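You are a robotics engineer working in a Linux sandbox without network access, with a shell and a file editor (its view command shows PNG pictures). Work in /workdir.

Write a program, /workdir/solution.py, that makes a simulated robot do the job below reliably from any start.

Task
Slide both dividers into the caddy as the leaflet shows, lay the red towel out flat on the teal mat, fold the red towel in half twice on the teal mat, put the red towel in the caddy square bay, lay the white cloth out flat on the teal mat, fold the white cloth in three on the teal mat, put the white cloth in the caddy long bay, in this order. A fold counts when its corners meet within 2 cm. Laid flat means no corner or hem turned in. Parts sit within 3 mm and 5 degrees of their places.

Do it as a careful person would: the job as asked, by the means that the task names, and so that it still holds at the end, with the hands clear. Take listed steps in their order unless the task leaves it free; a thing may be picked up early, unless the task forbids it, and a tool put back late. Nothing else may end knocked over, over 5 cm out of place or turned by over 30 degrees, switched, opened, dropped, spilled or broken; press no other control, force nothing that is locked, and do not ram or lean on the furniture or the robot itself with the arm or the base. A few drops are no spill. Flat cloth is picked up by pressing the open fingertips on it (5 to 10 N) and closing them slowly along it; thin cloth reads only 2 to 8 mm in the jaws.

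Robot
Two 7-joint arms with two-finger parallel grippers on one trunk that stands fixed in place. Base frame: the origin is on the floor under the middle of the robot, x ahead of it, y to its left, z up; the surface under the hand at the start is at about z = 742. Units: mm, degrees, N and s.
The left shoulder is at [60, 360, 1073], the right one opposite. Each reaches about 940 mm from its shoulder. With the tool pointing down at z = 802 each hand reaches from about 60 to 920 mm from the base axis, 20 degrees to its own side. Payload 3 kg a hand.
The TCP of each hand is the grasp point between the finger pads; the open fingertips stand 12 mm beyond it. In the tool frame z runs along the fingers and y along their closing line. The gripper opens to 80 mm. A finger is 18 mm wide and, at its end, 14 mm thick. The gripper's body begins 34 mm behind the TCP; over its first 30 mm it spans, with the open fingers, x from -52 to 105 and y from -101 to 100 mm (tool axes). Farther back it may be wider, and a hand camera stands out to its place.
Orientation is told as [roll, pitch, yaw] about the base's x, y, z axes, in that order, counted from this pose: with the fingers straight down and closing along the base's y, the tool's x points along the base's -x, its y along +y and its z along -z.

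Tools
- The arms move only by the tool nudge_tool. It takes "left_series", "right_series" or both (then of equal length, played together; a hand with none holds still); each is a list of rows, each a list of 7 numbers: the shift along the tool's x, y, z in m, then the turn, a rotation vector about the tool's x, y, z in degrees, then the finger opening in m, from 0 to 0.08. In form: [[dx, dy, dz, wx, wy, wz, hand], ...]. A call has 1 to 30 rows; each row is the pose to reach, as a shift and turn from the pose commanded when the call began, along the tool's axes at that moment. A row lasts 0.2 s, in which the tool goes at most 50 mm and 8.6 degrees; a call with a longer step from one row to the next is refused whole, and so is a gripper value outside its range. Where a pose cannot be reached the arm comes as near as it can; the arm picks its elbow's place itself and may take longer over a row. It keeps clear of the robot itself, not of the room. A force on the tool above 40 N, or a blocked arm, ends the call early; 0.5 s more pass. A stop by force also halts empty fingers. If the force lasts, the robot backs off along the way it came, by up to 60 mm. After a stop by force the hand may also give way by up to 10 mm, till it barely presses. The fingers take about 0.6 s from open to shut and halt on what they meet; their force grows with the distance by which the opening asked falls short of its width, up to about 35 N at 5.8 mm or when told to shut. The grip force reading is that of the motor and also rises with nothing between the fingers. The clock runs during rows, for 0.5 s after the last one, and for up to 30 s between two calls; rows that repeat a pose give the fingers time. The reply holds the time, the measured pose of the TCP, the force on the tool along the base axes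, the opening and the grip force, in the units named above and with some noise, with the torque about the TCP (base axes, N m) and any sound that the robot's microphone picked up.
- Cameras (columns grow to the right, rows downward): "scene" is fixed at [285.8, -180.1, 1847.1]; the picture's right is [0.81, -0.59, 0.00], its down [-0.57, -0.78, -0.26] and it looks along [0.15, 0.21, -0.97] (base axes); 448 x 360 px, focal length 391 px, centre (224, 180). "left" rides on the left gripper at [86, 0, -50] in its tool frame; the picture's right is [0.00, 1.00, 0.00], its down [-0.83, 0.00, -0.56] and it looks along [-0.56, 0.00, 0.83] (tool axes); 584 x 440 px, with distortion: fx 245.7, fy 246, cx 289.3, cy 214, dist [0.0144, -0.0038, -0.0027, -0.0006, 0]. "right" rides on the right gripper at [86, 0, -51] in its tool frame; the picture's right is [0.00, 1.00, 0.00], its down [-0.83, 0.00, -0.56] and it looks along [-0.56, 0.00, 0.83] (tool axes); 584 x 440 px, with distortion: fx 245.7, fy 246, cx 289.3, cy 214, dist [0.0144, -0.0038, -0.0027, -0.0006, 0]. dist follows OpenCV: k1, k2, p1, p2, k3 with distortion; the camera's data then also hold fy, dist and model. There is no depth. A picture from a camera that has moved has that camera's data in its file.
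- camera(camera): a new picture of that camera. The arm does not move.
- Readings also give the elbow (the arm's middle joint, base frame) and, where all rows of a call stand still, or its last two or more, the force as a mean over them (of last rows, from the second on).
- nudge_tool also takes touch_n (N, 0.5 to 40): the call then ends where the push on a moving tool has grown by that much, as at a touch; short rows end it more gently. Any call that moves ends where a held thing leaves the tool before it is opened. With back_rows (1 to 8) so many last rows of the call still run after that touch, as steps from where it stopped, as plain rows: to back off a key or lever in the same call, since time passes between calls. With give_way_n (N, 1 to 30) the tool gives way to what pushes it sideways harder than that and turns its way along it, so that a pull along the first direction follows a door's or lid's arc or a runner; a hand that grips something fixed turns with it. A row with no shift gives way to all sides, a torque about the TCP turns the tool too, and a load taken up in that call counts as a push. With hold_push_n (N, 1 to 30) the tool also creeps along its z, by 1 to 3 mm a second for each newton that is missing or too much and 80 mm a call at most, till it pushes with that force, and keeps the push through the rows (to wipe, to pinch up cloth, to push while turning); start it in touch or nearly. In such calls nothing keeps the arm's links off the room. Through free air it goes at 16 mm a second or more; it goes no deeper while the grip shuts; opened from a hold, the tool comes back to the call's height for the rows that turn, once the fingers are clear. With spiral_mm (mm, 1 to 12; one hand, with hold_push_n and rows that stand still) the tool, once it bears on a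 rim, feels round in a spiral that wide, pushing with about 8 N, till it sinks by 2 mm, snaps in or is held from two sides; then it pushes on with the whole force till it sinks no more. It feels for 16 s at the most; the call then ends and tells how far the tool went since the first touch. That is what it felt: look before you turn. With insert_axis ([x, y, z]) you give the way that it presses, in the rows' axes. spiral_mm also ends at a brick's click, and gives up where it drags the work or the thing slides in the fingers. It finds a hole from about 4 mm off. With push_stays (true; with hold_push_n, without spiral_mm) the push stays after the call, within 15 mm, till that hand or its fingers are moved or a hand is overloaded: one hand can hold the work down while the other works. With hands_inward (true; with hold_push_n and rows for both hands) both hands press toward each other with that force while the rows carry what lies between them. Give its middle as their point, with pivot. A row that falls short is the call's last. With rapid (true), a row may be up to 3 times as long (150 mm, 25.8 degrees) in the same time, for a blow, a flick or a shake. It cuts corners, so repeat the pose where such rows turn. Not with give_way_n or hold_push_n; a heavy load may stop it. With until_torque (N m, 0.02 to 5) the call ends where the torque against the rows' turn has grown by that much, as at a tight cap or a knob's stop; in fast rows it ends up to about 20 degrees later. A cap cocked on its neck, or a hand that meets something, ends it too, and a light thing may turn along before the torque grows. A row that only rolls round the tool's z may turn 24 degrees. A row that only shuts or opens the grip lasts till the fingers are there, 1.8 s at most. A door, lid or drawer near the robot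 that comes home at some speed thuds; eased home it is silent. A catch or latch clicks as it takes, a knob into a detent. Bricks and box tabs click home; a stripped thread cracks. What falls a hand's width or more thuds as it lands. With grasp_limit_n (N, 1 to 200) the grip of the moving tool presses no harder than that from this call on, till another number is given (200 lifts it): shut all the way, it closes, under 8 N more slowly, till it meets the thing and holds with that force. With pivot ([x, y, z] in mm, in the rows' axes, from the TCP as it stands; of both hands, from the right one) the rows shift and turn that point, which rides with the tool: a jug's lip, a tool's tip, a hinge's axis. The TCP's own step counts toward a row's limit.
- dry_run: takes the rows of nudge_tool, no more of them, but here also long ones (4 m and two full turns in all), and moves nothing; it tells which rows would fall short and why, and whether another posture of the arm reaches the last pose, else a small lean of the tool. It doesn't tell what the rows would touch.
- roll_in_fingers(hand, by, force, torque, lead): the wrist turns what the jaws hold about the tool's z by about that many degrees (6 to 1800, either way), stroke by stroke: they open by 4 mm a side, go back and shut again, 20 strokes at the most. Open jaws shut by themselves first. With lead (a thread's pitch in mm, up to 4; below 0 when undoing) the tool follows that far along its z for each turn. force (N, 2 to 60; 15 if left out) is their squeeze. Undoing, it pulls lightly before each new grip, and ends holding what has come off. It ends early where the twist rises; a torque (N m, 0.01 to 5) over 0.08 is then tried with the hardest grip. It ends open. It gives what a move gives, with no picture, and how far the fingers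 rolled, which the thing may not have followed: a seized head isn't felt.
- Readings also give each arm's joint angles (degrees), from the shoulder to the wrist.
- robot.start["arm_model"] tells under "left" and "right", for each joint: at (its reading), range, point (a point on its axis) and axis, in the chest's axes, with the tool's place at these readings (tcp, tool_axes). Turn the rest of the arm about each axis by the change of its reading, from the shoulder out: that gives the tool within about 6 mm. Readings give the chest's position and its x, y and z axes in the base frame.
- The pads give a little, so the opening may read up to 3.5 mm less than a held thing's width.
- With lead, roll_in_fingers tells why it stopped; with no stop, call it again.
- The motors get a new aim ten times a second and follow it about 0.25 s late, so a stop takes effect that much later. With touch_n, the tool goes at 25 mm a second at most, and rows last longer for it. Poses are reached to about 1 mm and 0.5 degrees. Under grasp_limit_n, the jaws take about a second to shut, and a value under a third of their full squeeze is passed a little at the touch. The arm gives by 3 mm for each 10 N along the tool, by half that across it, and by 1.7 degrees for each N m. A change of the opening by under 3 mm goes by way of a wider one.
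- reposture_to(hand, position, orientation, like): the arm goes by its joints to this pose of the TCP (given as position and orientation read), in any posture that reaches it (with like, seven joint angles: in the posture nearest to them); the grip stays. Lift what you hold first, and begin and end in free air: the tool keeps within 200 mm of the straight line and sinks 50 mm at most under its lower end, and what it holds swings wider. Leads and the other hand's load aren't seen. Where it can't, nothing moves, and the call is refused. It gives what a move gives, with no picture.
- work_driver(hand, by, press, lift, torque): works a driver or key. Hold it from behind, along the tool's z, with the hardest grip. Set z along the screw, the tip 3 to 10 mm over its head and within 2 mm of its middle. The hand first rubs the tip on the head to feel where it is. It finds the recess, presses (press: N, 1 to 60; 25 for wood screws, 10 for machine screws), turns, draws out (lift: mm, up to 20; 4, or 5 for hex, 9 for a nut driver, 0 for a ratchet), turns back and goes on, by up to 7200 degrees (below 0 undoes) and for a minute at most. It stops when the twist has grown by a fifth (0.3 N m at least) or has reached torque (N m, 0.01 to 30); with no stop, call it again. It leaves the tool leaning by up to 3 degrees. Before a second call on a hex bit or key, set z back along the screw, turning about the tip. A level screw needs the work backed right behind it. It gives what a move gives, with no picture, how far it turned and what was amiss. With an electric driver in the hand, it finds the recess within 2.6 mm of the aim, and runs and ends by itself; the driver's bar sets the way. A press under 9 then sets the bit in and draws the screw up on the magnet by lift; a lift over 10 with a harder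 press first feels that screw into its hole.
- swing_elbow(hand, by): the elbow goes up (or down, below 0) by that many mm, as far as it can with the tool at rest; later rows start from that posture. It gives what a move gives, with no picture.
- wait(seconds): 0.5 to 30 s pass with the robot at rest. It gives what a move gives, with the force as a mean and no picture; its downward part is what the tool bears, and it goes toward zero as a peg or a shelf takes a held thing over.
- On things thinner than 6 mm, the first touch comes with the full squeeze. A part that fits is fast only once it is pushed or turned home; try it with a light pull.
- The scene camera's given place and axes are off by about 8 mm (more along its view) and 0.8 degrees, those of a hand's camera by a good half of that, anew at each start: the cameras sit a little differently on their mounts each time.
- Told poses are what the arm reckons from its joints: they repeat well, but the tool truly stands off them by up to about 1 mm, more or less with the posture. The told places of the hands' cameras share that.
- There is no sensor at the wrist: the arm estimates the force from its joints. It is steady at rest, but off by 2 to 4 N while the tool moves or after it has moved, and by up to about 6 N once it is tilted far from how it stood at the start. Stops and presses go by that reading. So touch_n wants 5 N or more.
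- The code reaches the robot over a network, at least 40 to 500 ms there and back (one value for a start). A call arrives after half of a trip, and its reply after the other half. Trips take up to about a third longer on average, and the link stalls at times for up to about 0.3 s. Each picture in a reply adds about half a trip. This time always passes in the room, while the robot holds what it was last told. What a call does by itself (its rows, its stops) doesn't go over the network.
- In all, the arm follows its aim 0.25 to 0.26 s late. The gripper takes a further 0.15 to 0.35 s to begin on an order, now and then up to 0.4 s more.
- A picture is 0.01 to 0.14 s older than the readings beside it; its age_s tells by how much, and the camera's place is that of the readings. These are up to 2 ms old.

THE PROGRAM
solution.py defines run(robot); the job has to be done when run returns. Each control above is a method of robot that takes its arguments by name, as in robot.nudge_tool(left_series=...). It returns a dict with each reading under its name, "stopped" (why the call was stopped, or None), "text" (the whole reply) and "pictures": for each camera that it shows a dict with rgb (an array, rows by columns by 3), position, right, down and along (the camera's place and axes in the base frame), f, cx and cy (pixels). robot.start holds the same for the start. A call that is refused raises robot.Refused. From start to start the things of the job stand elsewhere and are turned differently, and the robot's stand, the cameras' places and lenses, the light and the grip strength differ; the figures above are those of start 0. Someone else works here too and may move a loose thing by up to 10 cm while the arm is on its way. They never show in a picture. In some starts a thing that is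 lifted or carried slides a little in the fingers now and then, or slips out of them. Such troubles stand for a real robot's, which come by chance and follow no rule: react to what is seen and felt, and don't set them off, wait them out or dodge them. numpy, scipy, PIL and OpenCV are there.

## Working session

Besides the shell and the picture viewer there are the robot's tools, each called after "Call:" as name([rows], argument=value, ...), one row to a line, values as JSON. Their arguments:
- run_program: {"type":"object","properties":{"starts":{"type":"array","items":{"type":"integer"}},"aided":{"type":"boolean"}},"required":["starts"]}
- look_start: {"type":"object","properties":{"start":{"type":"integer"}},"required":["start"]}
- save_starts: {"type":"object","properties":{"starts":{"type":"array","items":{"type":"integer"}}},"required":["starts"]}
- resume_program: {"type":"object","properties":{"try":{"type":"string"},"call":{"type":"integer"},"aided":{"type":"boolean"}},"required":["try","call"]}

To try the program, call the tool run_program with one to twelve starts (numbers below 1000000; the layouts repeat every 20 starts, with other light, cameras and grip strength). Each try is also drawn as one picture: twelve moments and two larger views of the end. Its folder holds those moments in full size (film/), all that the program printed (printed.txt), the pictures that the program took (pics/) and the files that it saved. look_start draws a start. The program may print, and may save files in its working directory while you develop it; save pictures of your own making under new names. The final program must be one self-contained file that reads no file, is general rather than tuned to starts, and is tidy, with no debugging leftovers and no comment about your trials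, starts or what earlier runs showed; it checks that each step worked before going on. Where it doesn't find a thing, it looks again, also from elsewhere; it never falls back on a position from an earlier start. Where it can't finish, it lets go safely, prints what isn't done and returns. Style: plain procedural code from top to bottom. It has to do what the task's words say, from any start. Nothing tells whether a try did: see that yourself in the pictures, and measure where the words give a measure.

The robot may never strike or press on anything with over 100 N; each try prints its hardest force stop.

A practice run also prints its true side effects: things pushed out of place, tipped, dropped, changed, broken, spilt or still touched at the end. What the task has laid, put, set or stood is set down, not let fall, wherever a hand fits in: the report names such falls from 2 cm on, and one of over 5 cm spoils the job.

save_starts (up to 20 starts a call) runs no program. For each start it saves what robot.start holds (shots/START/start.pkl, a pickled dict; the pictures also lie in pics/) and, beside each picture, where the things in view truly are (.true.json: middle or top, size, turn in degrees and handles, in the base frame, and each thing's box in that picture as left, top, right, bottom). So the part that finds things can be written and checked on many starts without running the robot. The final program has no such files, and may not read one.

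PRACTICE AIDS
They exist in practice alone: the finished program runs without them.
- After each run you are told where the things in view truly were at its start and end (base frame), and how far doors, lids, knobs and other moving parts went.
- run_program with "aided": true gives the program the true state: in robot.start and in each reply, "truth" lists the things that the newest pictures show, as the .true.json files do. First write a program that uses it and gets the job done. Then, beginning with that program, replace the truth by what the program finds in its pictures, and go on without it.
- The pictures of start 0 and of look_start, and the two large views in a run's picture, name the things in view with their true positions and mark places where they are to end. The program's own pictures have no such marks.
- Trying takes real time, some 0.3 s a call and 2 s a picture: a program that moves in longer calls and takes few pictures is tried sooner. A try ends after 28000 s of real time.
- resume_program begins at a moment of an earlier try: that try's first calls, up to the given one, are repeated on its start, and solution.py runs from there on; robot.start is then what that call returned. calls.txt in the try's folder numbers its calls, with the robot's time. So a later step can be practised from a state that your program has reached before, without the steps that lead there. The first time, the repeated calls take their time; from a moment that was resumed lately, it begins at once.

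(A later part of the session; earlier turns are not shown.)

```bash
cd /workdir/dev; cat p50_cloth_seeing.py; sed -n 1,330p p60_cloth.py
```

```text
# ---------------------------------------------------------------- seeing cloth

def white_mask(chart):
    """What is pale and colourless on the bench, leaving out the caddy and whatever stands behind the mat."""
    grey = colour_mask(chart["rgb"], "grey")
    parts = blobs(ndimage.binary_opening(~grey & chart["seen"] & (chart["rgb"].sum(axis=-1) > 90), iterations=3), 3000)
    if not parts:
        return np.zeros_like(grey)
    coloured, bench = np.any(parts, axis=0), np.zeros(grey.shape, np.uint8)
    cv2.fillConvexPoly(bench, cv2.convexHull(np.argwhere(coloured)[:, ::-1].astype(np.int32)), 1)
    size = CADDY_SIZE + 6
    for box in (box_corners(STATE["caddy"]["middle"], STATE["caddy"]["angle"], size, size, 0),
                box_corners(on_mat(MAT_SIZE[0] / 2 + 208, 0), mat_heading(), 400, MAT_SIZE[1], 0)):
        cv2.fillConvexPoly(bench, np.int32((box[:, :2] - chart["origin"]) / chart["grain"])[:, ::-1], 0)
    return grey & (bench > 0) & (chart["rgb"][..., 1] > 0.7 * np.median(chart["rgb"][coloured, 1]))


def spot_cloth(views, colour):
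    """The cloth's outline and shading, and whether all of it shows; glare, which moves from view to view, drops out."""
    middle = np.mean([view["place"] for view in views], axis=0)
    charts = [plan(view, STATE["mat"]["z"] + 2, middle, 380) for view in views]
    chart, seen = charts[0], np.all([chart["seen"] for chart in charts], axis=0)
    masks = [colour_mask(chart["rgb"], "red") if colour == "red" else white_mask(chart) for chart in charts]
    mask = ndimage.binary_opening(np.all(masks, axis=0) & seen, iterations=2)
    hidden = ~ndimage.binary_erosion(seen, iterations=3)
    shade = np.log(cv2.GaussianBlur(chart["rgb"].sum(axis=2), (0, 0), 1.0) + 20)
    found = []
    for part in blobs(mask, 6000)[:4]:
        part = cv2.morphologyEx(part.astype(np.uint8), cv2.MORPH_CLOSE, cv2.getStructuringElement(cv2.MORPH_ELLIPSE, (17, 17))) > 0
        border = resampled(outline(chart, part))
        inner = ndimage.binary_erosion(ndimage.binary_fill_holes(part), iterations=5)
        if box_round(border)[2] < 1.55 * CLOTH_SIDE and box_round(border)[3] > 45:
            found.append(dict(box_of(border), border=border, whole=not (part & hidden).any(),
                              points=chart["origin"] + np.argwhere(inner), shades=shade[inner]))
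    return max(found, key=lambda cloth: cloth["whole"], default=None)


def see_cloth(colour, near):
    """Look down on the cloth, which is thought to lie near this point."""
    for _ in range(4):
        hand = "left" if near[1] > -170 else "right"
        park(other(hand))
        asides = (80, -80) if colour == "white" and np.abs(from_mat(near)).max() > 70 else (0,)
        found = spot_cloth([look_down(hand, np.minimum(near + [0, aside], [620, 440]), 380) for aside in asides], colour)
        cloth = found or search(lambda view: spot_cloth([view], colour), CLOTH_NAME[colour])
        if found and cloth["whole"] and np.linalg.norm(cloth["middle"] - near) < 110:
            return cloth
        near = cloth["middle"]
    raise Trouble(f"the {CLOTH_NAME[colour]} is not seen whole")


def box_of(border):
    """The least rectangle round an outline, and how far its worst corner is from the outline."""
    middle, angle, length, width = box_round(border)
    gaps = [np.linalg.norm(border - corner[:2], axis=1).min() for corner in box_corners(middle, angle, length, width, 0)]
    return {"middle": middle, "angle": angle, "length": length, "width": width, "gap": max(gaps),
            "area": cv2.contourArea(border.astype(np.float32))}


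def unevenness(cloth, point, radius):
    """How much the cloth's shading varies round a point: about 0 where it lies smooth, 1 or more at a fold."""
    shades = cloth["shades"][np.linalg.norm(cloth["points"] - point, axis=1) < radius]
    return math.log((shades.std() + 0.004) / 0.016) if len(shades) > 20 else 2.0


def resampled(border, spacing=1.0):
    """A closed line, smoothed and with evenly spaced points."""
    border = ndimage.gaussian_filter1d(border.astype(float), 1.2, axis=0, mode="wrap")
    loop = np.vstack([border, border[:1]])
    run = np.concatenate([[0.0], np.cumsum(np.linalg.norm(np.diff(loop, axis=0), axis=1))])
    marks = np.arange(0, run[-1], spacing)
    return np.column_stack([np.interp(marks, run, loop[:, k]) for k in (0, 1)])


def corners_of(cloth):
    """The tips of an outline, in order round it, each with the two edges that leave it and a mark for how like a true corner it is."""
    border, count = cloth["border"], len(cloth["border"])
    ahead, behind = np.roll(border, -14, axis=0) - border, border - np.roll(border, 14, axis=0)
    bend = np.degrees(np.arctan2(behind[:, 0] * ahead[:, 1] - behind[:, 1] * ahead[:, 0], np.sum(ahead * behind, axis=1)))
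    corners = []
    for k in np.flatnonzero((bend > 42) & (bend == ndimage.maximum_filter1d(bend, 25, mode="wrap"))):
        edges, waviness = [], 0.0
        for way in (1, -1):
            points = border[(k + way * np.arange(4, 30)) % count]
            direction = np.linalg.svd(points - points.mean(axis=0), full_matrices=False)[2][0]
            direction *= np.sign(direction @ (points[-1] - points[0]))
            edges.append((points.mean(axis=0), direction))
            waviness += np.std((points - points.mean(axis=0)) @ across(direction))
        angle = (heading(edges[1][1]) - heading(edges[0][1])) % 360
        tip, bluntness = border[k], 10.0
        if 30 < angle < 140:
            meeting = edges[0][0] + edges[0][1] * np.linalg.solve(np.column_stack([edges[0][1], -edges[1][1]]), edges[1][0] - edges[0][0])[0]
            bluntness = np.linalg.norm(meeting - tip)
            tip = meeting if bluntness < 4 else tip
        flaw = abs(angle - 88) / 18 + waviness / 2 + max(bluntness - 2, 0) / 6 + 1.4 * unevenness(cloth, tip, 22)
        corners.append({"tip": tip, "index": k, "angle": angle, "inward": towards(heading(edges[0][1]) + angle / 2), "flaw": flaw})
    return corners


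# ---------------------------------------------------------------- handling cloth
# A grip is a dict of the tool's axes and of where the TCP stands with the fingers open (start) and shut (end).
TUNE = dict(push=9, rounds=7, bite=(34, 28, 46, 32), hover=(2, 3.0, 4.0, 6.0), extra=0, most=7.0, roll=(2.4, 2.9, 2.0, 3.0), prefer=0, drop=40,
            hshare=0.45, hturn=-4, zover=-8, stowh=24, zshare=0.345, shots=0, good=0.92, wide=56.0, fall=1, plain=1, shake=0, cbite=26.0, fall2=0,
            send=4, depth=18.0, skew=45.0, dig=2.0, way2="over", tilt=12, foldh=22, over=4, rlean=-8, llean=-19, rin=9.0, rgrip="scoop", lgrip="straddle", rbite=26.0, lbite=30.0, back=0)
SLANT = -30.0                      # the doubled towel lies at this angle, so that the hands can stand side by side for both folds


def over_mat(xy, height):
    """The place for the TCP that has the fingertips this high over the mat's level."""
    return at(xy, STATE["mat"]["z"] + TIP + height)


def from_mat(xy):
    """How far ahead of the mat's middle and how far left of it a point is."""
    return (xy - on_mat(0, 0)) @ np.column_stack([towards(mat_heading()), across(towards(mat_heading()))])


def work_place():
    """The middle of a cloth that is laid out: a little to the left, which keeps the right hand off the caddy."""
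    return on_mat(-18, 16)


def easy_yaw(hand, closing):
    """The yaw, easiest on the wrist, that has the fingers close along this direction."""
    return wrapped(heading(closing) + 90, -45 * SIDE[hand], 180)


def upright(hand, yaw, gap=CLOTH_SIDE):
    """Tool axes for work on the mat: the camera lifted a little, or the right hand leaning away where the left one is close."""
    leans = (-5, 0, 0, 8) if hand == "left" else (-16, -13, -13, 7)
    return turned(yaw, np.interp(gap, (96, 106, 135, 200), leans))


def leaning(pose, way, angle):
    """The tool axes with the hand leant over towards this direction."""
    return Rotation.from_rotvec(angle * at(across(way), 0), degrees=True).as_matrix() @ pose


def on_cloth(border, points):
    return all(cv2.pointPolygonTest(border.astype(np.float32), tuple(point), False) > 0 for point in points)


def surface_grip(border, tip, closing, wide=44.0):
    """A pinch of the top layer, as near to a tip of the outline as both open fingertips stand on the cloth; or None."""
    feet = np.array([a * (wide / 2 + 13) * closing + b * 10 * across(closing) for a in (-1, 1) for b in (-1, 1)])
    shifts = np.array(list(itertools.product(np.arange(-66, 67, 3.0), repeat=2)))
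    for shift in shifts[np.argsort(np.linalg.norm(shifts, axis=1))]:
        if on_cloth(border, tip + shift + feet):
            return {"start": tip + shift, "end": tip + shift, "wide": wide, "bite": 32.0}
    return None


def edge_grip(border, point, inward, yaw, layers=1, breadth=8.0):
    """A pinch of all layers at the edge near a point: one fingertip holds the cloth down, the other sweeps the edge up to it."""
    bite, lead = TUNE["bite"][layers - 1], 13.0
    offsets = (border - point) @ np.column_stack([inward, across(inward)])
    lanes = [offsets[(np.abs(offsets[:, 1] - lane) < 1.5) & (np.abs(offsets[:, 0]) < 40), 0] for lane in (-breadth, 0, breadth)]
    if not all(len(lane) for lane in lanes):
        return None
    edge = [lane.min() for lane in lanes]
    pad = point + (np.median(edge) + bite) * inward
    wide = min(bite + lead + np.median(edge) - min(edge), 78.0)
    if not on_cloth(border, [pad + a * inward + b * across(inward) for a in (0, 12) for b in (-breadth, breadth)]):
        return None
    start = pad - wide / 2 * inward
    return {"start": start, "end": pad + 2 * inward, "wide": wide, "bite": bite, "pad": pad,
            "pose": leaning(turned(yaw), inward, -TUNE["roll"][layers - 1])}


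def scoop_grip(edge, inward, pose, bite, hover, lead=12.0):
    """A pinch of all layers: one fingertip hovers just over the cloth while the other scrapes along the mat and sweeps the edge up to it."""
    rows = []
    for share in np.linspace(0, 1, int((lead + bite + TUNE["extra"]) / 3.5) + 1):
        outer, inner = share * (lead + bite) - lead, bite + TUNE["extra"] * (1 - share)
        lean = min(math.degrees(math.asin(hover / (inner - outer + 14))), TUNE["most"])
        rows.append((edge + (inner + outer) / 2 * inward, leaning(pose, inward, -lean), inner - outer))
    return {"start": rows[0][0], "end": rows[-1][0], "wide": rows[0][2], "bite": bite, "pose": rows[0][1], "rows": rows, "pad": 0}


def corner_grip(hand, border, tip, inward, turn, layers=1):
    """An edge pinch as near to a corner as there is room for the fingertips and, if it can be, for the hand; or None."""
    sideways = -SIDE[hand] * across(towards(turn))
    grips = [grip for inset in range(16, 40, 2)
             if (grip := edge_grip(border, tip + inset * sideways, inward, turn - 90 * SIDE[hand], layers))]
    return max(grips, key=lambda grip: in_reach(hand, grip), default=None)


def edge_point(border, through, outward, breadth=4.0):
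    """Where a line through a point leaves the outline, in this direction."""
    offsets = (border - through) @ np.column_stack([outward, across(outward)])
    lane = offsets[np.abs(offsets[:, 1]) < breadth, 0]
    if not len(lane):
        raise Trouble("the cloth has an odd shape")
    return through + lane.max() * outward


def hover_over(grips):
    """Bring the open hands over their grips from outside, leant away from a near shoulder so that no elbow swings aside."""
    hovers = {}
    for hand, grip in grips.items():
        between = grip["start"] - (grips[other(hand)]["start"] if len(grips) == 2 else position(other(hand))[:2])
        spot = grip["start"] + unit(between) * max(210 - np.linalg.norm(between), 0) / 2
        lean = np.interp(stretch_to(hand, spot), (350, 450), (22, 0))
        hovers[hand] = [(over_mat(xy, height), leaning(grip["pose"], unit(spot - SHOULDER[hand]), share * lean), grip["wide"])
                        for xy, height, share in ((spot, 150, 1.0), (spot, 90, 0.9), (grip["start"], 36, 0.2))]
    lift_clear(grips)
    for hand, points in hovers.items():
        swing(hand, *points[0][:2])
    go({hand: points[:2] for hand, points in hovers.items()})
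    go({hand: points[2] for hand, points in hovers.items()}, step=25.0, rest=1)


def press_through(rows, push, **options):
    """Keep the fingertips pressed on the cloth through these rows of (point, axes, opening), going on after a stop."""
    for _ in range(5):
        why = play({hand: [(at(xy, position(hand)[2]), pose, grip) for xy, pose, grip in each[:1] * 5 + each]
                    for hand, each in rows.items()}, hold_push_n=push, **options)
        if not why:
            return
        show("JOLT", list(rows))  #D
        row = re.search(r"row (\d+)", why)
        done = max(int(row.group(1)) - 7, 0) if row else 0
        rows = {hand: each[min(done, len(each) - 1):] for hand, each in rows.items()}
        push = max(push - 1.0, 6.0)


def touch_down(grips):
    move({hand: (over_mat(grip["start"], 7), grip["pose"]) for hand, grip in grips.items()}, step=5.0, touch_n=12)


def squeeze(grips):
    """From just over the cloth, press the open fingertips on it, close them slowly along it, and raise it a little."""
    if all(grip.get("plain") for grip in grips.values()):
        why = play({hand: [(over_mat(grip["start"], height), grip["pose"], 80.0) for height in (4, 2, 1, 0, -1)]
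                    + [(over_mat(xy, -1.3), pose, width) for xy, pose, width in grip["rows"] + grip["rows"][-1:] * 2] for hand, grip in grips.items()})
        if why: show("JOLT plain", list(grips))  #D
    else:
        press_through({hand: grip["rows"] + grip["rows"][-1:] * 2 if "rows" in grip else closing_rows(grip) for hand, grip in grips.items()}, TUNE["push"])
    set_grip({hand: 0.0 for hand in grips})
    show("pinched", list(grips))  #D
    if TUNE["shots"]: [shot(h, "t_%04d_%s0" % (STATE["reading"]["time"], h[0])) for h in grips]; tshow(STATE["cloth"], "hang")  #D
    move({hand: (position(hand) + 10 * UP, None, 0.0) for hand in grips}, step=4.0, rest=2)
    log("raised", *[opening(hand) for hand in grips], "edge" if all("pad" in g for g in grips.values()) else "face")  #D


def pinch(grips, tries=3):
    """Take hold of the cloth by these grips; an empty hand tries again."""
    hover_over(grips)
    empty = grips
    for _ in range(tries):
        touch_down(empty)
        squeeze(empty)
        empty = {hand: grip for hand, grip in empty.items() if not holding(hand)}
        if not empty:
            return
        move({hand: (over_mat(grip["start"], 24), None, grip["wide"]) for hand, grip in empty.items()}, step=10.0, rest=3)
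    release(grips)
    raise Trouble("the fingers did not catch the cloth")


def carry(goals, step=24.0, rest=0):
    """Move with cloth in the fingers."""
    why = move(goals, step, rest)
    if not all(holding(hand) for hand in goals):
        raise Trouble("the cloth slipped out of the fingers")
    if why:
        raise Trouble(why)


def release(hands, wide=28.0):
    """Open the fingers and draw them back out of the cloth."""
    set_grip({hand: wide for hand in hands})
    move({hand: (position(hand) - 75 * axes(hand)[:, 2],) for hand in hands}, step=16.0)


def drop_edge(hands, way, wide=56.0):
    """Let a trailed edge fall forward: the leading finger opens away from it while the other stays."""
    play({hand: [(position(hand) + at(share * wide / 2 * way, 0), axes(hand), wide) for share in (0, 0.1, 0.3, 0.55, 0.8, 0.95)]
          for hand in hands})


def side_by_side(middle, gap, height, turn):
    """Waypoints for both hands, this far apart about a point, with their cameras outward."""
    return {hand: (over_mat(middle + SIDE[hand] * gap / 2 * across(towards(turn)), height), upright(hand, turn - 90 * SIDE[hand], gap))
            for hand in HANDS}


def together(*steps):
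    return {hand: [step[hand] for step in steps] for hand in HANDS}


def hands_gap():
    return np.linalg.norm(position("left") - position("right"))


def drag(hand, grip, end, height):
    """Pinch the cloth and trail it straight to a point."""
    park(other(hand))
    pinch({hand: grip})
    way = unit(end - grip["end"])
    carry({hand: [(over_mat(grip["end"] + 12 * way, height),), (over_mat(end - 12 * way, height),), (over_mat(end, 10),)]}, rest=1)
    release([hand], 44.0)


def pinch_pair(grips):
    """Make two edge pinches side by side; where they lie close, the left hand goes first and leans away."""
    between = grips["left"]["end"] - grips["right"]["end"]
    if np.linalg.norm(between) > 165:
        pinch(grips)
        return
    first = "left"
    park(other(first))
    pinch({first: grips[first]})
    pose = turned(yaw_and_lean(first, grips[first]["pose"])[0], -18)
    carry({first: (at(grips[first]["end"] + 2 * SIDE[first] * unit(between), STATE["mat"]["z"] + 12) - TIP * pose[:, 2], pose)}, step=8.0)
    pinch({other(first): grips[other(first)]})


def shake():
    """Shake out the hanging cloth."""
    play({hand: [(position(hand) + rise * UP, axes(hand), 0.0) for rise in (60, -10, 90, -10, 90, -10, 0, 0)] for hand in HANDS}, rapid=True)


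def lay_out(hem):
    """Lift the cloth by the two corners of a hem, draw the hem straight, and trail the cloth onto the mat."""
    turn, grips = hem["turn"], hem["grips"]
    (pinch_pair if hem["by edge"] else pinch)(grips)
    way = -towards(mat_heading()) * np.sign(hem["inward"] @ towards(turn))
    end = work_place() + (CLOTH_SIDE / 2 - grips["left"]["bite"] + 4) * way + 14 * towards(mat_heading())
    if not hem["by edge"]:
        end = end + 35 * across(towards(mat_heading()))
    start, gap = end - 228 * way, hands_gap()
    held = (position("left") + position("right"))[:2] / 2
    lifted, wider = held + 55 * hem["inward"], max(gap, 150.0)
    centred = on_mat(from_mat(lifted)[0], from_mat(start)[1])
    carry(together(side_by_side(held + 35 * hem["inward"], gap, 55, turn), side_by_side(lifted, gap, 130, turn)), step=30.0)
    for middle, height, share in (((lifted + centred) / 2, 200, 0.4), (centred, 240, 0.8), ((centred + start) / 2, 260, 1.0), (start, 260, 1.0)):
        raise_elbow("left", 45)
        carry(side_by_side(middle, wider, height, turn + (mat_heading() - turn) * share), step=30.0)
    raise_elbow("left")
    move(side_by_side(start, CLOTH_SIDE - 18, 260, mat_heading()), step=4.0, touch_n=6)
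    gap = hands_gap() - 7
    log("gap", gap)  #D
    carry(side_by_side(start, gap, 260, mat_heading()))
    shake()
    low = TUNE["drop"] if hem["by edge"] else 6
    steps = [(-226, 232), (-25, max(low, 44)), (6, max(low, 24)), (2, low)]
    carry(together(*[side_by_side(end + ahead * way, gap, height, mat_heading()) for ahead, height in steps]), step=22.0, rest=1)
    if hem["by edge"]:
        drop_edge(HANDS, way)
    else:
        set_grip({hand: 10.0 for hand in HANDS}, 2)
        press_through({hand: [(position(hand)[:2] + 24 * share * way, axes(hand), 10 + 44 * share) for share in [*np.linspace(0, 1, 9), 1, 1]]
                       for hand in HANDS}, 5.0)
    release(HANDS, 56.0)
    return way


def draw_smooth(cloth, way):
    """Press on the two corners on this side and slide the cloth a little that way, which unrolls a hem tucked under at the other."""
    corners, (ahead, left) = square_corners(cloth), cloth_axes(cloth)
    grips = {hand: dict(face_grip(corners[np.sign(way @ ahead), SIDE[hand]] - 36 * way - 30 * SIDE[hand] * left,
                                  upright(hand, heading(ahead) - 90 * SIDE[hand])), wide=6.0) for hand in HANDS}
    hover_over(grips)
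    touch_down(grips)
    press_through({hand: [(grip["start"] + share * (32 * way + 2 * SIDE[hand] * left), grip["pose"], 6.0) for share in np.linspace(0, 1, 9)]
                   for hand, grip in grips.items()}, 6.0)
    lift_clear(HANDS)
    return cloth["middle"] + 28 * way


def in_reach(hand, grip):
    """Whether the hand can make this grip, with its body clear of the dividers and of what stands behind the mat."""
    dividers = [plate_point(plate, along, 0, DIVIDER_HEIGHT / 2) for plate in map(seated_plate, DIVIDER_LENGTH)
                for along in np.linspace(-plate["length"] / 2, plate["length"] / 2, 25)]
    x, y, z = ((dividers - over_mat(grip["start"], 0)) @ grip["pose"]).T
    touching = (z < -31) & (x > -54) & (x < 108) & (np.abs(y) < np.where(x < 36, 104, 45))
    ahead, left = from_mat(grip["start"])
    behind = max(from_mat((over_mat(grip["start"], 0) + grip["pose"] @ [x, y, 0])[:2])[0] for x in (-40, 40) for y in (-100, 100))
    return (stretch_to(hand, grip["start"]) < REACH - 10 and not touching.any() and ahead > -175
            and behind < (236 if left < 290 else 280))


def grips_for(border, ends, inward, turn):
    """Grips for the two corners of a hem: at the edge where both hands have room to stand upright, else on the cloth's face."""
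    yaws = {hand: turn - 90 * SIDE[hand] for hand in HANDS}
    grips = {hand: corner_grip(hand, border, ends[hand]["tip"], inward, turn) for hand in HANDS}
    if all(grips.values()) and np.linalg.norm(grips["left"]["end"] - grips["right"]["end"]) > 118:
        return grips, True
    grips = {hand: surface_grip(border, ends[hand]["tip"], inward) for hand in HANDS}
    gap = np.linalg.norm(grips["left"]["end"] - grips["right"]["end"]) if all(grips.values()) else 0.0
    if gap < 100:
        return None, False
    return {hand: dict(grips[hand], pose=upright(hand, yaws[hand], gap)) for hand in HANDS}, False


def best_hem(cloth, trailed):
    """The two corners most likely to be the ends of one hem that both hands can take, with a mark for how doubtful that is.

    trailed is the direction in which the cloth was last drawn; the hem that came last then is the likeliest to be clean.
    """
    border, hems = cloth["border"], []
    for first, second in itertools.permutations(corners_of(cloth), 2):
        chord = second["tip"] - first["tip"]
        length, inward = np.linalg.norm(chord), across(unit(chord))
        turn = wrapped(heading(chord) - 90, 10, 180)
        if not 0.48 * CLOTH_SIDE < length < 1.06 * CLOTH_SIDE or not -48 < turn < 68:
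            continue
        between = np.roll(border, -first["index"], axis=0)[:(second["index"] - first["index"]) % len(border)]
        bulge = (between - first["tip"]) @ inward
        doubt = (first["flaw"] + second["flaw"] + abs(length - CLOTH_SIDE + 10) / 30 + max(-bulge.min() - 4, 0) / 10
                 + max(bulge.max() - 12, 0) / 20 + abs(turn) / 60 - inward @ trailed)
        if doubt > 16:
            continue
        ends = dict(zip(HANDS, sorted((first, second), key=lambda corner: -corner["tip"] @ across(towards(turn)))))
        grips, by_edge = grips_for(border, ends, inward, turn)
        if grips:
            doubt += sum(max(np.linalg.norm(grips[hand]["end"] - ends[hand]["tip"]) - 42, 0) for hand in HANDS) / 15
            doubt += 2.5 * (cloth["area"] > 0.7 * CLOTH_SIDE ** 2 and inward @ towards(mat_heading()) > 0)
            hems.append({"grips": grips, "by edge": by_edge, "ends": ends, "turn": turn, "inward": inward, "doubt": doubt})
    return min(hems, key=lambda hem: hem["doubt"], default=None)


def haul(cloth, hem):
    """Slide the whole cloth, with this hem trailing, to where both hands reach its corners; returns its new middle."""
    shifts = [(length + 2 * abs(angle), length, towards(heading(hem["inward"]) + angle + TUNE["hturn"]))
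              for length in range(0, 260, 10) for angle in range(-180, 180, 10)]
```

```bash
cd /workdir/dev; sed -n 331,700p p60_cloth.py
```

```text
    for _, length, way in sorted(shifts, key=lambda shift: shift[0]):
        shift = (length + 40) * way
        places = from_mat(cloth["border"] + shift)
        if (places[:, 0].min() > -165 and places[:, 1].min() > -150 and places[:, 1].max() < 358
                and all(in_reach(hand, dict(grip, start=grip["start"] + length * way)) for hand, grip in hem["grips"].items())):
            spot = TUNE["hshare"] * hem["ends"]["left"]["tip"] + (1 - TUNE["hshare"]) * hem["ends"]["right"]["tip"] + 60 * hem["inward"]
            grip = surface_grip(cloth["border"], spot, hem["inward"])
            for hand in sorted(HANDS, key=lambda each: stretch_to(each, spot)):
                if grip and in_reach(hand, dict(grip, pose=turned(easy_yaw(hand, hem["inward"])))):
                    log("FETCH", grip["end"], shift, hand)  #D
                    drag(hand, dict(grip, pose=turned(easy_yaw(hand, hem["inward"]))), grip["end"] + shift, 12)
                    return cloth["middle"] + shift
    return trail_corner(cloth)


def trail_corner(cloth):
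    """Trail the cloth across the mat by its best corner on the far right."""
    corner = max(corners_of(cloth), key=lambda corner: corner["tip"] @ towards(mat_heading() - 50) - 15 * corner["flaw"])
    log("DRAW", corner["tip"], corner["flaw"])  #D
    closing = across(corner["inward"])
    grip = surface_grip(cloth["border"], corner["tip"], closing)
    hand = "left" if grip["end"][1] > 60 else "right"
    drag(hand, dict(grip, pose=upright(hand, easy_yaw(hand, closing))), on_mat(55, -115), 25)
    return on_mat(0, 0)


def cloth_axes(cloth, slant=0.0):
    """The directions of a squarely laid cloth's edges that point away from the robot and to its left."""
    ahead = towards(wrapped(cloth["angle"], mat_heading() + slant, 90))
    return ahead, across(ahead)


def square_corners(cloth, slant=0.0):
    """The corners of a squarely laid cloth, by (far or near, left or right) as 1 or -1."""
    ahead, left = cloth_axes(cloth, slant)
    return {(a, b): cloth["border"][np.argmax(cloth["border"] @ (a * ahead + b * left))] for a in (1, -1) for b in (1, -1)}


def lies_flat(cloth, slack):
    corners = square_corners(cloth)
    sides = [np.linalg.norm(corners[a, b] - corners[b, -a]) for a, b in corners]
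    log("sides", np.array(sides), cloth["area"])  #D
    return min(sides) > CLOTH_SIDE - 30 and cloth["gap"] < 23 and cloth["area"] > (TUNE["good"] - 0.02 * slack) * CLOTH_SIDE ** 2


def flatten(colour, near):
    trailed, laid, slack = np.array([TUNE["prefer"], 0.0]), False, 0
    for done in range(TUNE["rounds"]):
        cloth = see_cloth(colour, near)
        near = cloth["middle"]
        dcloth(colour, cloth)  #D
        if lies_flat(cloth, slack) and np.linalg.norm(near - work_place()) < 35:
            return cloth
        hem = best_hem(cloth, trailed)
        beyond = [hand for hand in HANDS if hem and not in_reach(hand, hem["grips"][hand])]
        try:
            if laid and cloth["area"] > 0.8 * CLOTH_SIDE ** 2 and cloth["gap"] < 35:
                log("SMOOTH")  #D
                laid, slack = False, slack + 1
                near = draw_smooth(cloth, -unit(trailed))
            elif not hem:
                near = trail_corner(cloth)
            elif beyond:
                trailed = 2 * hem["inward"]
                near = haul(cloth, hem)
            else:
                log("LAY", hem["grips"]["left"]["end"], hem["grips"]["right"]["end"], hem["turn"], hem["doubt"], hem["by edge"])  #D
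                trailed, laid = 1.5 * lay_out(hem), hem["by edge"]
                near = work_place()
        except Trouble as trouble:
            print(f"{CLOTH_NAME[colour]}: {trouble}")
            log("TROUBLE", trouble); show()  #D
            let_go()
    cloth = see_cloth(colour, near); dcloth(colour, cloth)  #D
    if cloth["area"] > 0.84 * CLOTH_SIDE ** 2: return cloth  #D
    raise Trouble(f"the {CLOTH_NAME[colour]} does not lie flat")


def crease_spot(cloth, side, way, share):
    """A point just inside the edge on this side, so far along it in this direction, and the end of that edge."""
    through = cloth["middle"] + (CLOTH_SIDE / 2 - 35) * side
    first, last = (edge_point(cloth["border"], through, each) for each in (-way, way))
    spot = edge_point(cloth["border"], first + share * (last - first), side) - 17 * side
    return spot, spot + (1 - share) * (last - first)


def face_grip(spot, pose, wide=44.0):
    return {"start": spot, "end": spot, "wide": wide, "pose": pose}


def as_held(middle, height, turn, stance):
    """Waypoints that keep the hands as they stood to each other, about a new middle and turned to a new heading."""
    spin = Rotation.from_euler("z", turn, degrees=True).as_matrix()
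    return {hand: (over_mat(middle, height) + spin @ offset, spin @ pose) for hand, (offset, pose) in stance.items()}


def hang_and_trail(turn, new_turn, way, place):
    """Lift a pinched crease until the halves hang from it, and trail them this way onto a place on the mat."""
    middle, spin = (position("left") + position("right")) / 2, Rotation.from_euler("z", -turn, degrees=True).as_matrix()
    stance = {hand: (spin @ at(position(hand) - middle, 0) + [0, SIDE[hand], 0], spin @ axes(hand)) for hand in HANDS}
    middle, end = middle[:2], place + (CLOTH_SIDE / 4 - 6) * way
    carry(together(as_held(middle, 80, turn, stance), as_held(middle - 30 * way, 140, turn, stance),
                   as_held(end - 150 * way, 140, new_turn, stance)), step=18.0, rest=1)
    if TUNE["shake"]:
        play({hand: [(position(hand) + rise * UP, axes(hand), 0.0) for rise in (70, 10, 90, 10, 90, 10, 0, 0)] for hand in HANDS}, rapid=True)
    if TUNE["shots"]: peek("2")  #D
    carry(together(*[as_held(end - back * way, height, new_turn, stance) for back, height in ((145, 130), (20, 16), (0, 7))]), step=18.0, rest=1)
    release(HANDS)
    return place


def fold_in_half(cloth):
    """Double the cloth along its middle and lay it slantwise, with its hems on the far left."""
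    ahead, left = cloth_axes(cloth)
    pinch({hand: face_grip(crease_spot(cloth, SIDE[hand] * left, ahead, 0.5)[0], upright(hand, heading(ahead) - 90 * SIDE[hand]), TUNE["wide"])
           for hand in HANDS}, 1)
    turn = mat_heading() + SLANT + 90
    return hang_and_trail(heading(ahead), turn, -towards(turn), on_mat(-2, 20))


def straddle_grip(hand, tip, along, inward, reach, skew=45.0):
    """A pinch of all layers at a corner: the fingertips scrape along the bare mat and push its two edges up between them.

    along and inward are the directions of the two edges; skew is the angle from the first of them to the closing line.
    """
    cos, sin = towards(skew)
    closing, deeper = cos * along - sin * inward, sin * along + cos * inward
    met = [tip + reach * cos * along, tip + reach * sin * inward]
    start, end = np.mean(met, axis=0) - 9 * deeper, met[0] + met[1] - tip - 9 * deeper
    pose = leaning(turned(easy_yaw(hand, closing)), deeper, TUNE["dig"])
    widths = np.linspace(80, 0, 21)
    return {"start": start, "end": end, "wide": 80.0, "pose": pose, "pad": 0, "plain": TUNE["plain"],
            "rows": [(start + max(1 - width / reach, 0) * (end - start), pose, width) for width in widths]}


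def wide_scoop(edge, inward, pose, bite, thick):
    rows = []
    for outer, inner, hover in np.column_stack([np.interp(np.arange(21), (0, 7, 14, 20), values) for values in
                                                ((-10, 14, 20, bite), (70, 70, 44, bite), (thick, thick, thick + 2, thick + 2))]):
        lean = min(math.degrees(math.asin(hover / (inner - outer + 14))), TUNE["most"])
        rows.append((edge + (inner + outer) / 2 * inward, leaning(pose, inward, -lean), inner - outer))
    return {"start": rows[0][0], "end": rows[-1][0], "wide": rows[0][2], "bite": bite, "pose": rows[0][1], "rows": rows, "pad": 0}


def true_corner(cloth, a, b, ahead):
    """Where the two edges of a squarely laid cloth meet at its far or near (a), left or right (b) corner."""
    outward = np.array([a * ahead, b * across(ahead)])
    offsets = cloth["border"] @ outward.T
    depths = offsets[np.argmax(offsets.sum(axis=1))] - offsets
    return np.array([np.percentile(offsets[(depths[:, 1 - k] > 8) & (depths[:, 1 - k] < 36) & (depths[:, k] < 25), k], 75) for k in (0, 1)]) @ outward


def peek(tag, hands=("left",)):  #D
    [shot(h, "t_%04d_%s%s" % (STATE["reading"]["time"], h[0], tag)) for h in hands]; tshow(STATE["cloth"], "hang")  #D


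def closing_rows(grip):
    shares = [*np.linspace(0, 1, int(grip["wide"] / 4) + 1), 1, 1]
    return [(grip["start"] + share * (grip["end"] - grip["start"]), grip["pose"], (1 - share) * grip["wide"]) for share in shares]


def fold_again(cloth):
    """Take the near end of the doubled cloth by both corners and lay it on the far end."""
    ahead, left = cloth_axes(cloth, SLANT)
    turn = heading(ahead)
    tips = {(a, b): true_corner(cloth, a, b, ahead) for a in (1, -1) for b in (1, -1)}
    reach = 2 * (TUNE["depth"] + 9)
    if TUNE["lgrip"] == "straddle":
        hems = straddle_grip("left", tips[-1, 1], ahead, -left, reach, TUNE["skew"])
        bites = {"left": reach * towards(TUNE["skew"])[0], "right": TUNE["rbite"]}
        inset = reach * towards(TUNE["skew"])[1] - 18
    else:
        inset, bites = 13.0, {"left": TUNE["lbite"], "right": TUNE["rbite"]}
        hems = wide_scoop(tips[-1, 1] - inset * left, ahead, turned(turn - 90), TUNE["lbite"], 2.4)
    park("right")
    pinch({"left": hems}, 1)
    pose = turned(turn - 90, TUNE["llean"])
    held = {"left": tips[-1, 1] + bites["left"] * ahead - inset * left}
    carry({"left": (at(held["left"], STATE["mat"]["z"] + 14) - TIP * pose[:, 2], pose)}, step=8.0)
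    show("turned"); peek("a")  #D
    pose = turned(turn + 90, TUNE["rlean"])
    edge = tips[-1, -1] + TUNE["rin"] * left - (TIP * pose[:, 2])[:2]
    crease = scoop_grip(edge, ahead, pose, TUNE["rbite"], 4.0) if TUNE["rgrip"] == "scoop" else face_grip(edge + 34 * ahead, pose, 40.0)
    pinch({"right": crease}, 2)
    held["right"] = tips[-1, -1] + bites["right"] * ahead + TUNE["rin"] * left
    ends = {hand: held[hand] + tips[1, SIDE[hand]] - tips[-1, SIDE[hand]] + (TUNE["over"] - 2 * bites[hand]) * ahead for hand in HANDS}
    log("GAP", np.linalg.norm(held["left"] - held["right"]), np.linalg.norm(ends["left"] - ends["right"]))  #D

    def stance(spots, height, tilt=0.0):
        poses = {hand: leaning(turned(turn - 90 * SIDE[hand], -15), ahead, tilt) for hand in HANDS}
        return {hand: (at(spots[hand], STATE["mat"]["z"] + height) - TIP * pose[:, 2], pose) for hand, pose in poses.items()}

    if TUNE["way2"] == "over":
        low = TUNE["foldh"]
        steps = [stance({hand: held[hand] + share * (ends[hand] - held[hand]) for hand in HANDS}, height, lean * TUNE["tilt"])
                 for share, height, lean in ((0.12, 36, 0.2), (0.35, 60, 0.6), (0.55, 62, 0.9), (0.8, max(42, low + 8), 1), (0.97, low + 4, 1), (1, low, 1))]
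        carry(together(*steps[:3]), step=16.0, rest=1)
        show("mid"); peek("b")  #D
        carry(together(*steps[3:]), step=16.0, rest=1)
        show("end"); peek("c", HANDS)  #D
        if TUNE["fall2"]:
            drop_edge(HANDS, ahead, 36.0)
        release(HANDS, 40.0)
        return cloth["middle"] + CLOTH_SIDE / 4 * ahead
    hang = CLOTH_SIDE - np.mean(list(bites.values()))
    steps = [stance({hand: held[hand] + along * ahead for hand in HANDS}, height)
             for along, height in ((15, 40), (30, 150), (30, hang + 25), (40, hang + 2), (75, hang - 22), (178, hang - 128),
                                   (160, hang - 138), (105, 50), (72 - TUNE["back"], 16), (66 - TUNE["back"], 9))]
    carry(together(*steps[:3]), step=18.0, rest=3)
    show("up"); peek("b")  #D
    carry(together(*steps[3:6]), step=16.0, rest=1)
    show("half"); peek("c")  #D
    carry(together(*steps[6:]), step=16.0, rest=1)
    show("end"); peek("d", HANDS)  #D
    release(HANDS, 44.0)
    return cloth["middle"] - 20 * ahead


def fold_single(cloth):
    ahead, left = cloth_axes(cloth, SLANT)
    near, far = (edge_point(cloth["border"], cloth["middle"], way) for way in (-ahead, ahead))
    bite = TUNE["lbite"]
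    grip = wide_scoop(near, ahead, turned(heading(ahead) - 90), bite, 2.4)
    park("right")
    pinch({"left": grip}, 1)
    held, end = near + bite * ahead, far + (TUNE["over"] - bite) * ahead
    steps = [(over_mat(held + share * (end - held), height), leaning(turned(heading(ahead) - 90), ahead, lean * TUNE["tilt"]))
             for share, height, lean in ((0.08, 42, 0.2), (0.3, 78, 0.6), (0.55, 80, 0.9), (0.8, 50, 1), (0.97, TUNE["foldh"] + 4, 1), (1, TUNE["foldh"], 1))]
    carry({"left": steps[:3]}, step=16.0, rest=1)
    peek("b")  #D
    carry({"left": steps[3:]}, step=16.0, rest=1)
    peek("c")  #D
    release(["left"], 40.0)
    return cloth["middle"] + CLOTH_SIDE / 4 * ahead


def straighten(cloth):
    """Lift the folded cloth by both ends of its last crease, so that the layers hang straight, and trail it onto the mat."""
    ahead, left = cloth_axes(cloth, SLANT)
    through = edge_point(cloth["border"], cloth["middle"], -ahead) + 22 * ahead
    ends = {hand: edge_point(cloth["border"], through, SIDE[hand] * left) for hand in HANDS}
    middle, gap = (ends["left"] + ends["right"]) / 2, max(np.linalg.norm(ends["left"] - ends["right"]) - 26, 98)
    grips = {}
    for hand in HANDS:
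        pose = turned(heading(ahead) - 90 * SIDE[hand], -8)
        edge = edge_point(cloth["border"], middle + SIDE[hand] * (gap / 2 - 4) * left, -ahead) + 4 * SIDE[hand] * left
        grips[hand] = scoop_grip(edge - (TIP * pose[:, 2])[:2], ahead, pose, TUNE["cbite"], 5.0)
    log("REHANG", gap, grips["left"]["end"], grips["right"]["end"])  #D
    pinch(grips, 1)
    return hang_and_trail(heading(ahead), mat_heading(), towards(mat_heading()), on_mat(10, 16))


def far_edge_grips(cloth, layers):
    """Edge pinches for both far corners of a folded cloth."""
    corners, (ahead, _) = square_corners(cloth), cloth_axes(cloth)
    grips = {hand: corner_grip(hand, cloth["border"], corners[1, SIDE[hand]], -ahead, heading(ahead), layers) for hand in HANDS}
    if not all(grips.values()) or np.linalg.norm(grips["left"]["end"] - grips["right"]["end"]) < 170:
        raise Trouble("the folded cloth has an odd shape")
    return grips


def fold_in_three(cloth):
    """Pinch a crease a third of the way in from the far hem and draw it over to the near hem."""
    ahead, left = cloth_axes(cloth)
    spots = {hand: crease_spot(cloth, SIDE[hand] * left, -ahead, TUNE["zshare"]) for hand in HANDS}
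    pinch({hand: face_grip(spots[hand][0], upright(hand, heading(ahead) - 90 * SIDE[hand]), TUNE["wide"]) for hand in HANDS}, 1)
    carry({hand: [(over_mat(spots[hand][1] + (TUNE["wide"] / 2 - 2 - TUNE["zover"] + back) * ahead, height),)
                  for back, height in ((130, 30), (75, 42), (25, 24), (0, 8))] for hand in HANDS}, step=16.0, rest=1)
    release(HANDS)
    return cloth["middle"] - CLOTH_SIDE / 3 * ahead


def lift_folded(cloth, layers):
    """Take the folded cloth by both ends of its far crease and lift it clear; returns the hands' gap and how long it hangs."""
    ahead, _ = cloth_axes(cloth)
    grips = far_edge_grips(cloth, layers)
    pinch_pair(grips)
    held, gap = (grips["left"]["end"] + grips["right"]["end"]) / 2, hands_gap()
    hanging = np.linalg.norm(edge_point(cloth["border"], held, -ahead) - held)
    carry(together(side_by_side(held - 0.25 * hanging * ahead, gap, 0.6 * hanging, heading(ahead)),
                   side_by_side(held - 0.6 * hanging * ahead, gap, hanging + CADDY_HEIGHT + 35, heading(ahead))), step=16.0)
    [shot(h, "t_%04d_%s1" % (STATE["reading"]["time"], h[0])) for h in HANDS]; tshow("red towel" if layers == 4 else "white cloth", "hang")  #D
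    return gap, hanging


def stow_square(cloth):
    """Take the folded towel by the middle of its last crease and trail it over the rim into the square bay."""
    ahead, _ = cloth_axes(cloth)
    turn = wrapped(STATE["caddy"]["angle"], 0, 90)
    way, bay, low = towards(turn), bay_middle("red"), TUNE["stowh"]
    grip = scoop_grip(edge_point(cloth["border"], cloth["middle"], ahead), -ahead, turned(heading(ahead) - 90), TUNE["bite"][3], TUNE["hover"][3])
    park("right")
    pinch({"left": grip})
    hanging = np.linalg.norm(edge_point(cloth["border"], grip["end"], -ahead) - grip["end"])
    end = (hanging - grip["bite"]) / 2 - 2
    carry({"left": [(over_mat(grip["end"] - 0.25 * hanging * ahead, 0.6 * hanging), turned(heading(ahead) - 90)),
                    (over_mat(grip["end"] - 0.6 * hanging * ahead, hanging + 75),),
                    (over_mat(bay - 112 * way, hanging + 75), turned(turn - 90))]}, step=16.0, rest=2)
    shot("left", "t_%04d_l1" % STATE["reading"]["time"]); tshow("red towel", "hang")  #D
    steps = [(-112, hanging + 30), (-72, hanging + 14), (-50, hanging - 8), (end - 8, low + 10), (end, low)]
    carry({"left": [(over_mat(bay + along * way, height),) for along, height in steps]}, step=12.0, rest=1)
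    if TUNE["fall"]:
        drop_edge(["left"], way, 36.0)
    else:
        set_grip({"left": 30.0}, 2)
    move({"left": (position("left") + 90 * UP,)}, step=16.0)


def leant_apart(middle, gap, height, turn, share):
    """Waypoints for the hands one behind the other, the left wrist leaning to the left and the right one to the right."""
    poses = {hand: leaning(turned(turn - 90 * SIDE[hand]), towards(turn), share * lean) for hand, lean in (("left", 14), ("right", -12))}
    return {hand: (at(middle + SIDE[hand] * gap / 2 * across(towards(turn)), STATE["mat"]["z"] + height) - TIP * pose[:, 2], pose)
            for hand, pose in poses.items()}


def stow_strip(cloth):
    """Take the folded cloth by both ends and set it into the long bay, with the right elbow out of the left arm's way."""
    gap, hanging = lift_folded(cloth, 3)
    turn = wrapped(STATE["caddy"]["angle"], 0, 180) + 90
    left, bay, high, low = towards(turn), bay_middle("white"), hanging + CADDY_HEIGHT + 40, TUNE["stowh"]
    halfway = leant_apart(STATE["caddy"]["middle"] + 65 * left - 20 * towards(turn - 90), gap, high, turn - 55, 0.4)
    carry(halfway, step=18.0)
    STATE["reading"] = STATE["robot"].swing_elbow(hand="right", by=-60)
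    nearly = leant_apart(bay + 50 * left, gap, high, turn - 30, 0.6)
    carry(together(nearly, leant_apart(bay, gap, high, turn - 10, 0.8), leant_apart(bay - 28 * left, gap, high, turn, 1.0)), step=18.0, rest=2)
    end = bay + ((hanging - TUNE["bite"][2]) / 2 + TUNE["send"]) * left
    carry(together(leant_apart(bay - 28 * left, gap, hanging + 12, turn, 1.0), leant_apart(end + 6 * left, gap, low + 8, turn, 0.8),
                   leant_apart(end, gap, low + 2, turn, 0.8)), step=10.0, rest=1)
    show("stow"); log("hanging", hanging); [shot(h, "t_%04d_%s2" % (STATE["reading"]["time"], h[0])) for h in HANDS]  #D
    drop_edge(HANDS, left, 44.0)
    move({hand: (position(hand) + 80 * UP,) for hand in HANDS}, step=16.0)
    move({"left": [nearly["left"], halfway["left"]]})


def bay_middle(colour):
    inner = CADDY_SIZE / 2 - CADDY_WALL
    if colour == "red":
        return in_caddy(STATE["caddy"], (SHORT_SLOT - 2 - inner) / 2, (LONG_SLOT + 2 + inner) / 2)
    return in_caddy(STATE["caddy"], 0, (LONG_SLOT - 2 - inner) / 2)


def do_red():
    STATE["cloth"] = "red towel"  #D
    cloth = flatten("red", np.array([450.0, 310.0]))
    cloth = see_cloth("red", fold_in_half(cloth))
    dcloth("red", cloth, "F1")  #D
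    cloth = see_cloth("red", fold_again(cloth))
    dcloth("red", cloth, "F2")  #D
    stow_square(cloth)


def do_white():
    STATE["cloth"] = "white cloth"  #D
    cloth = flatten("white", np.array([620.0, 300.0]))
    cloth = see_cloth("white", fold_in_three(cloth))
    dcloth("white", cloth, "F1")  #D
    TUNE["shots"] = 1  #D
    stow_strip(cloth)
```

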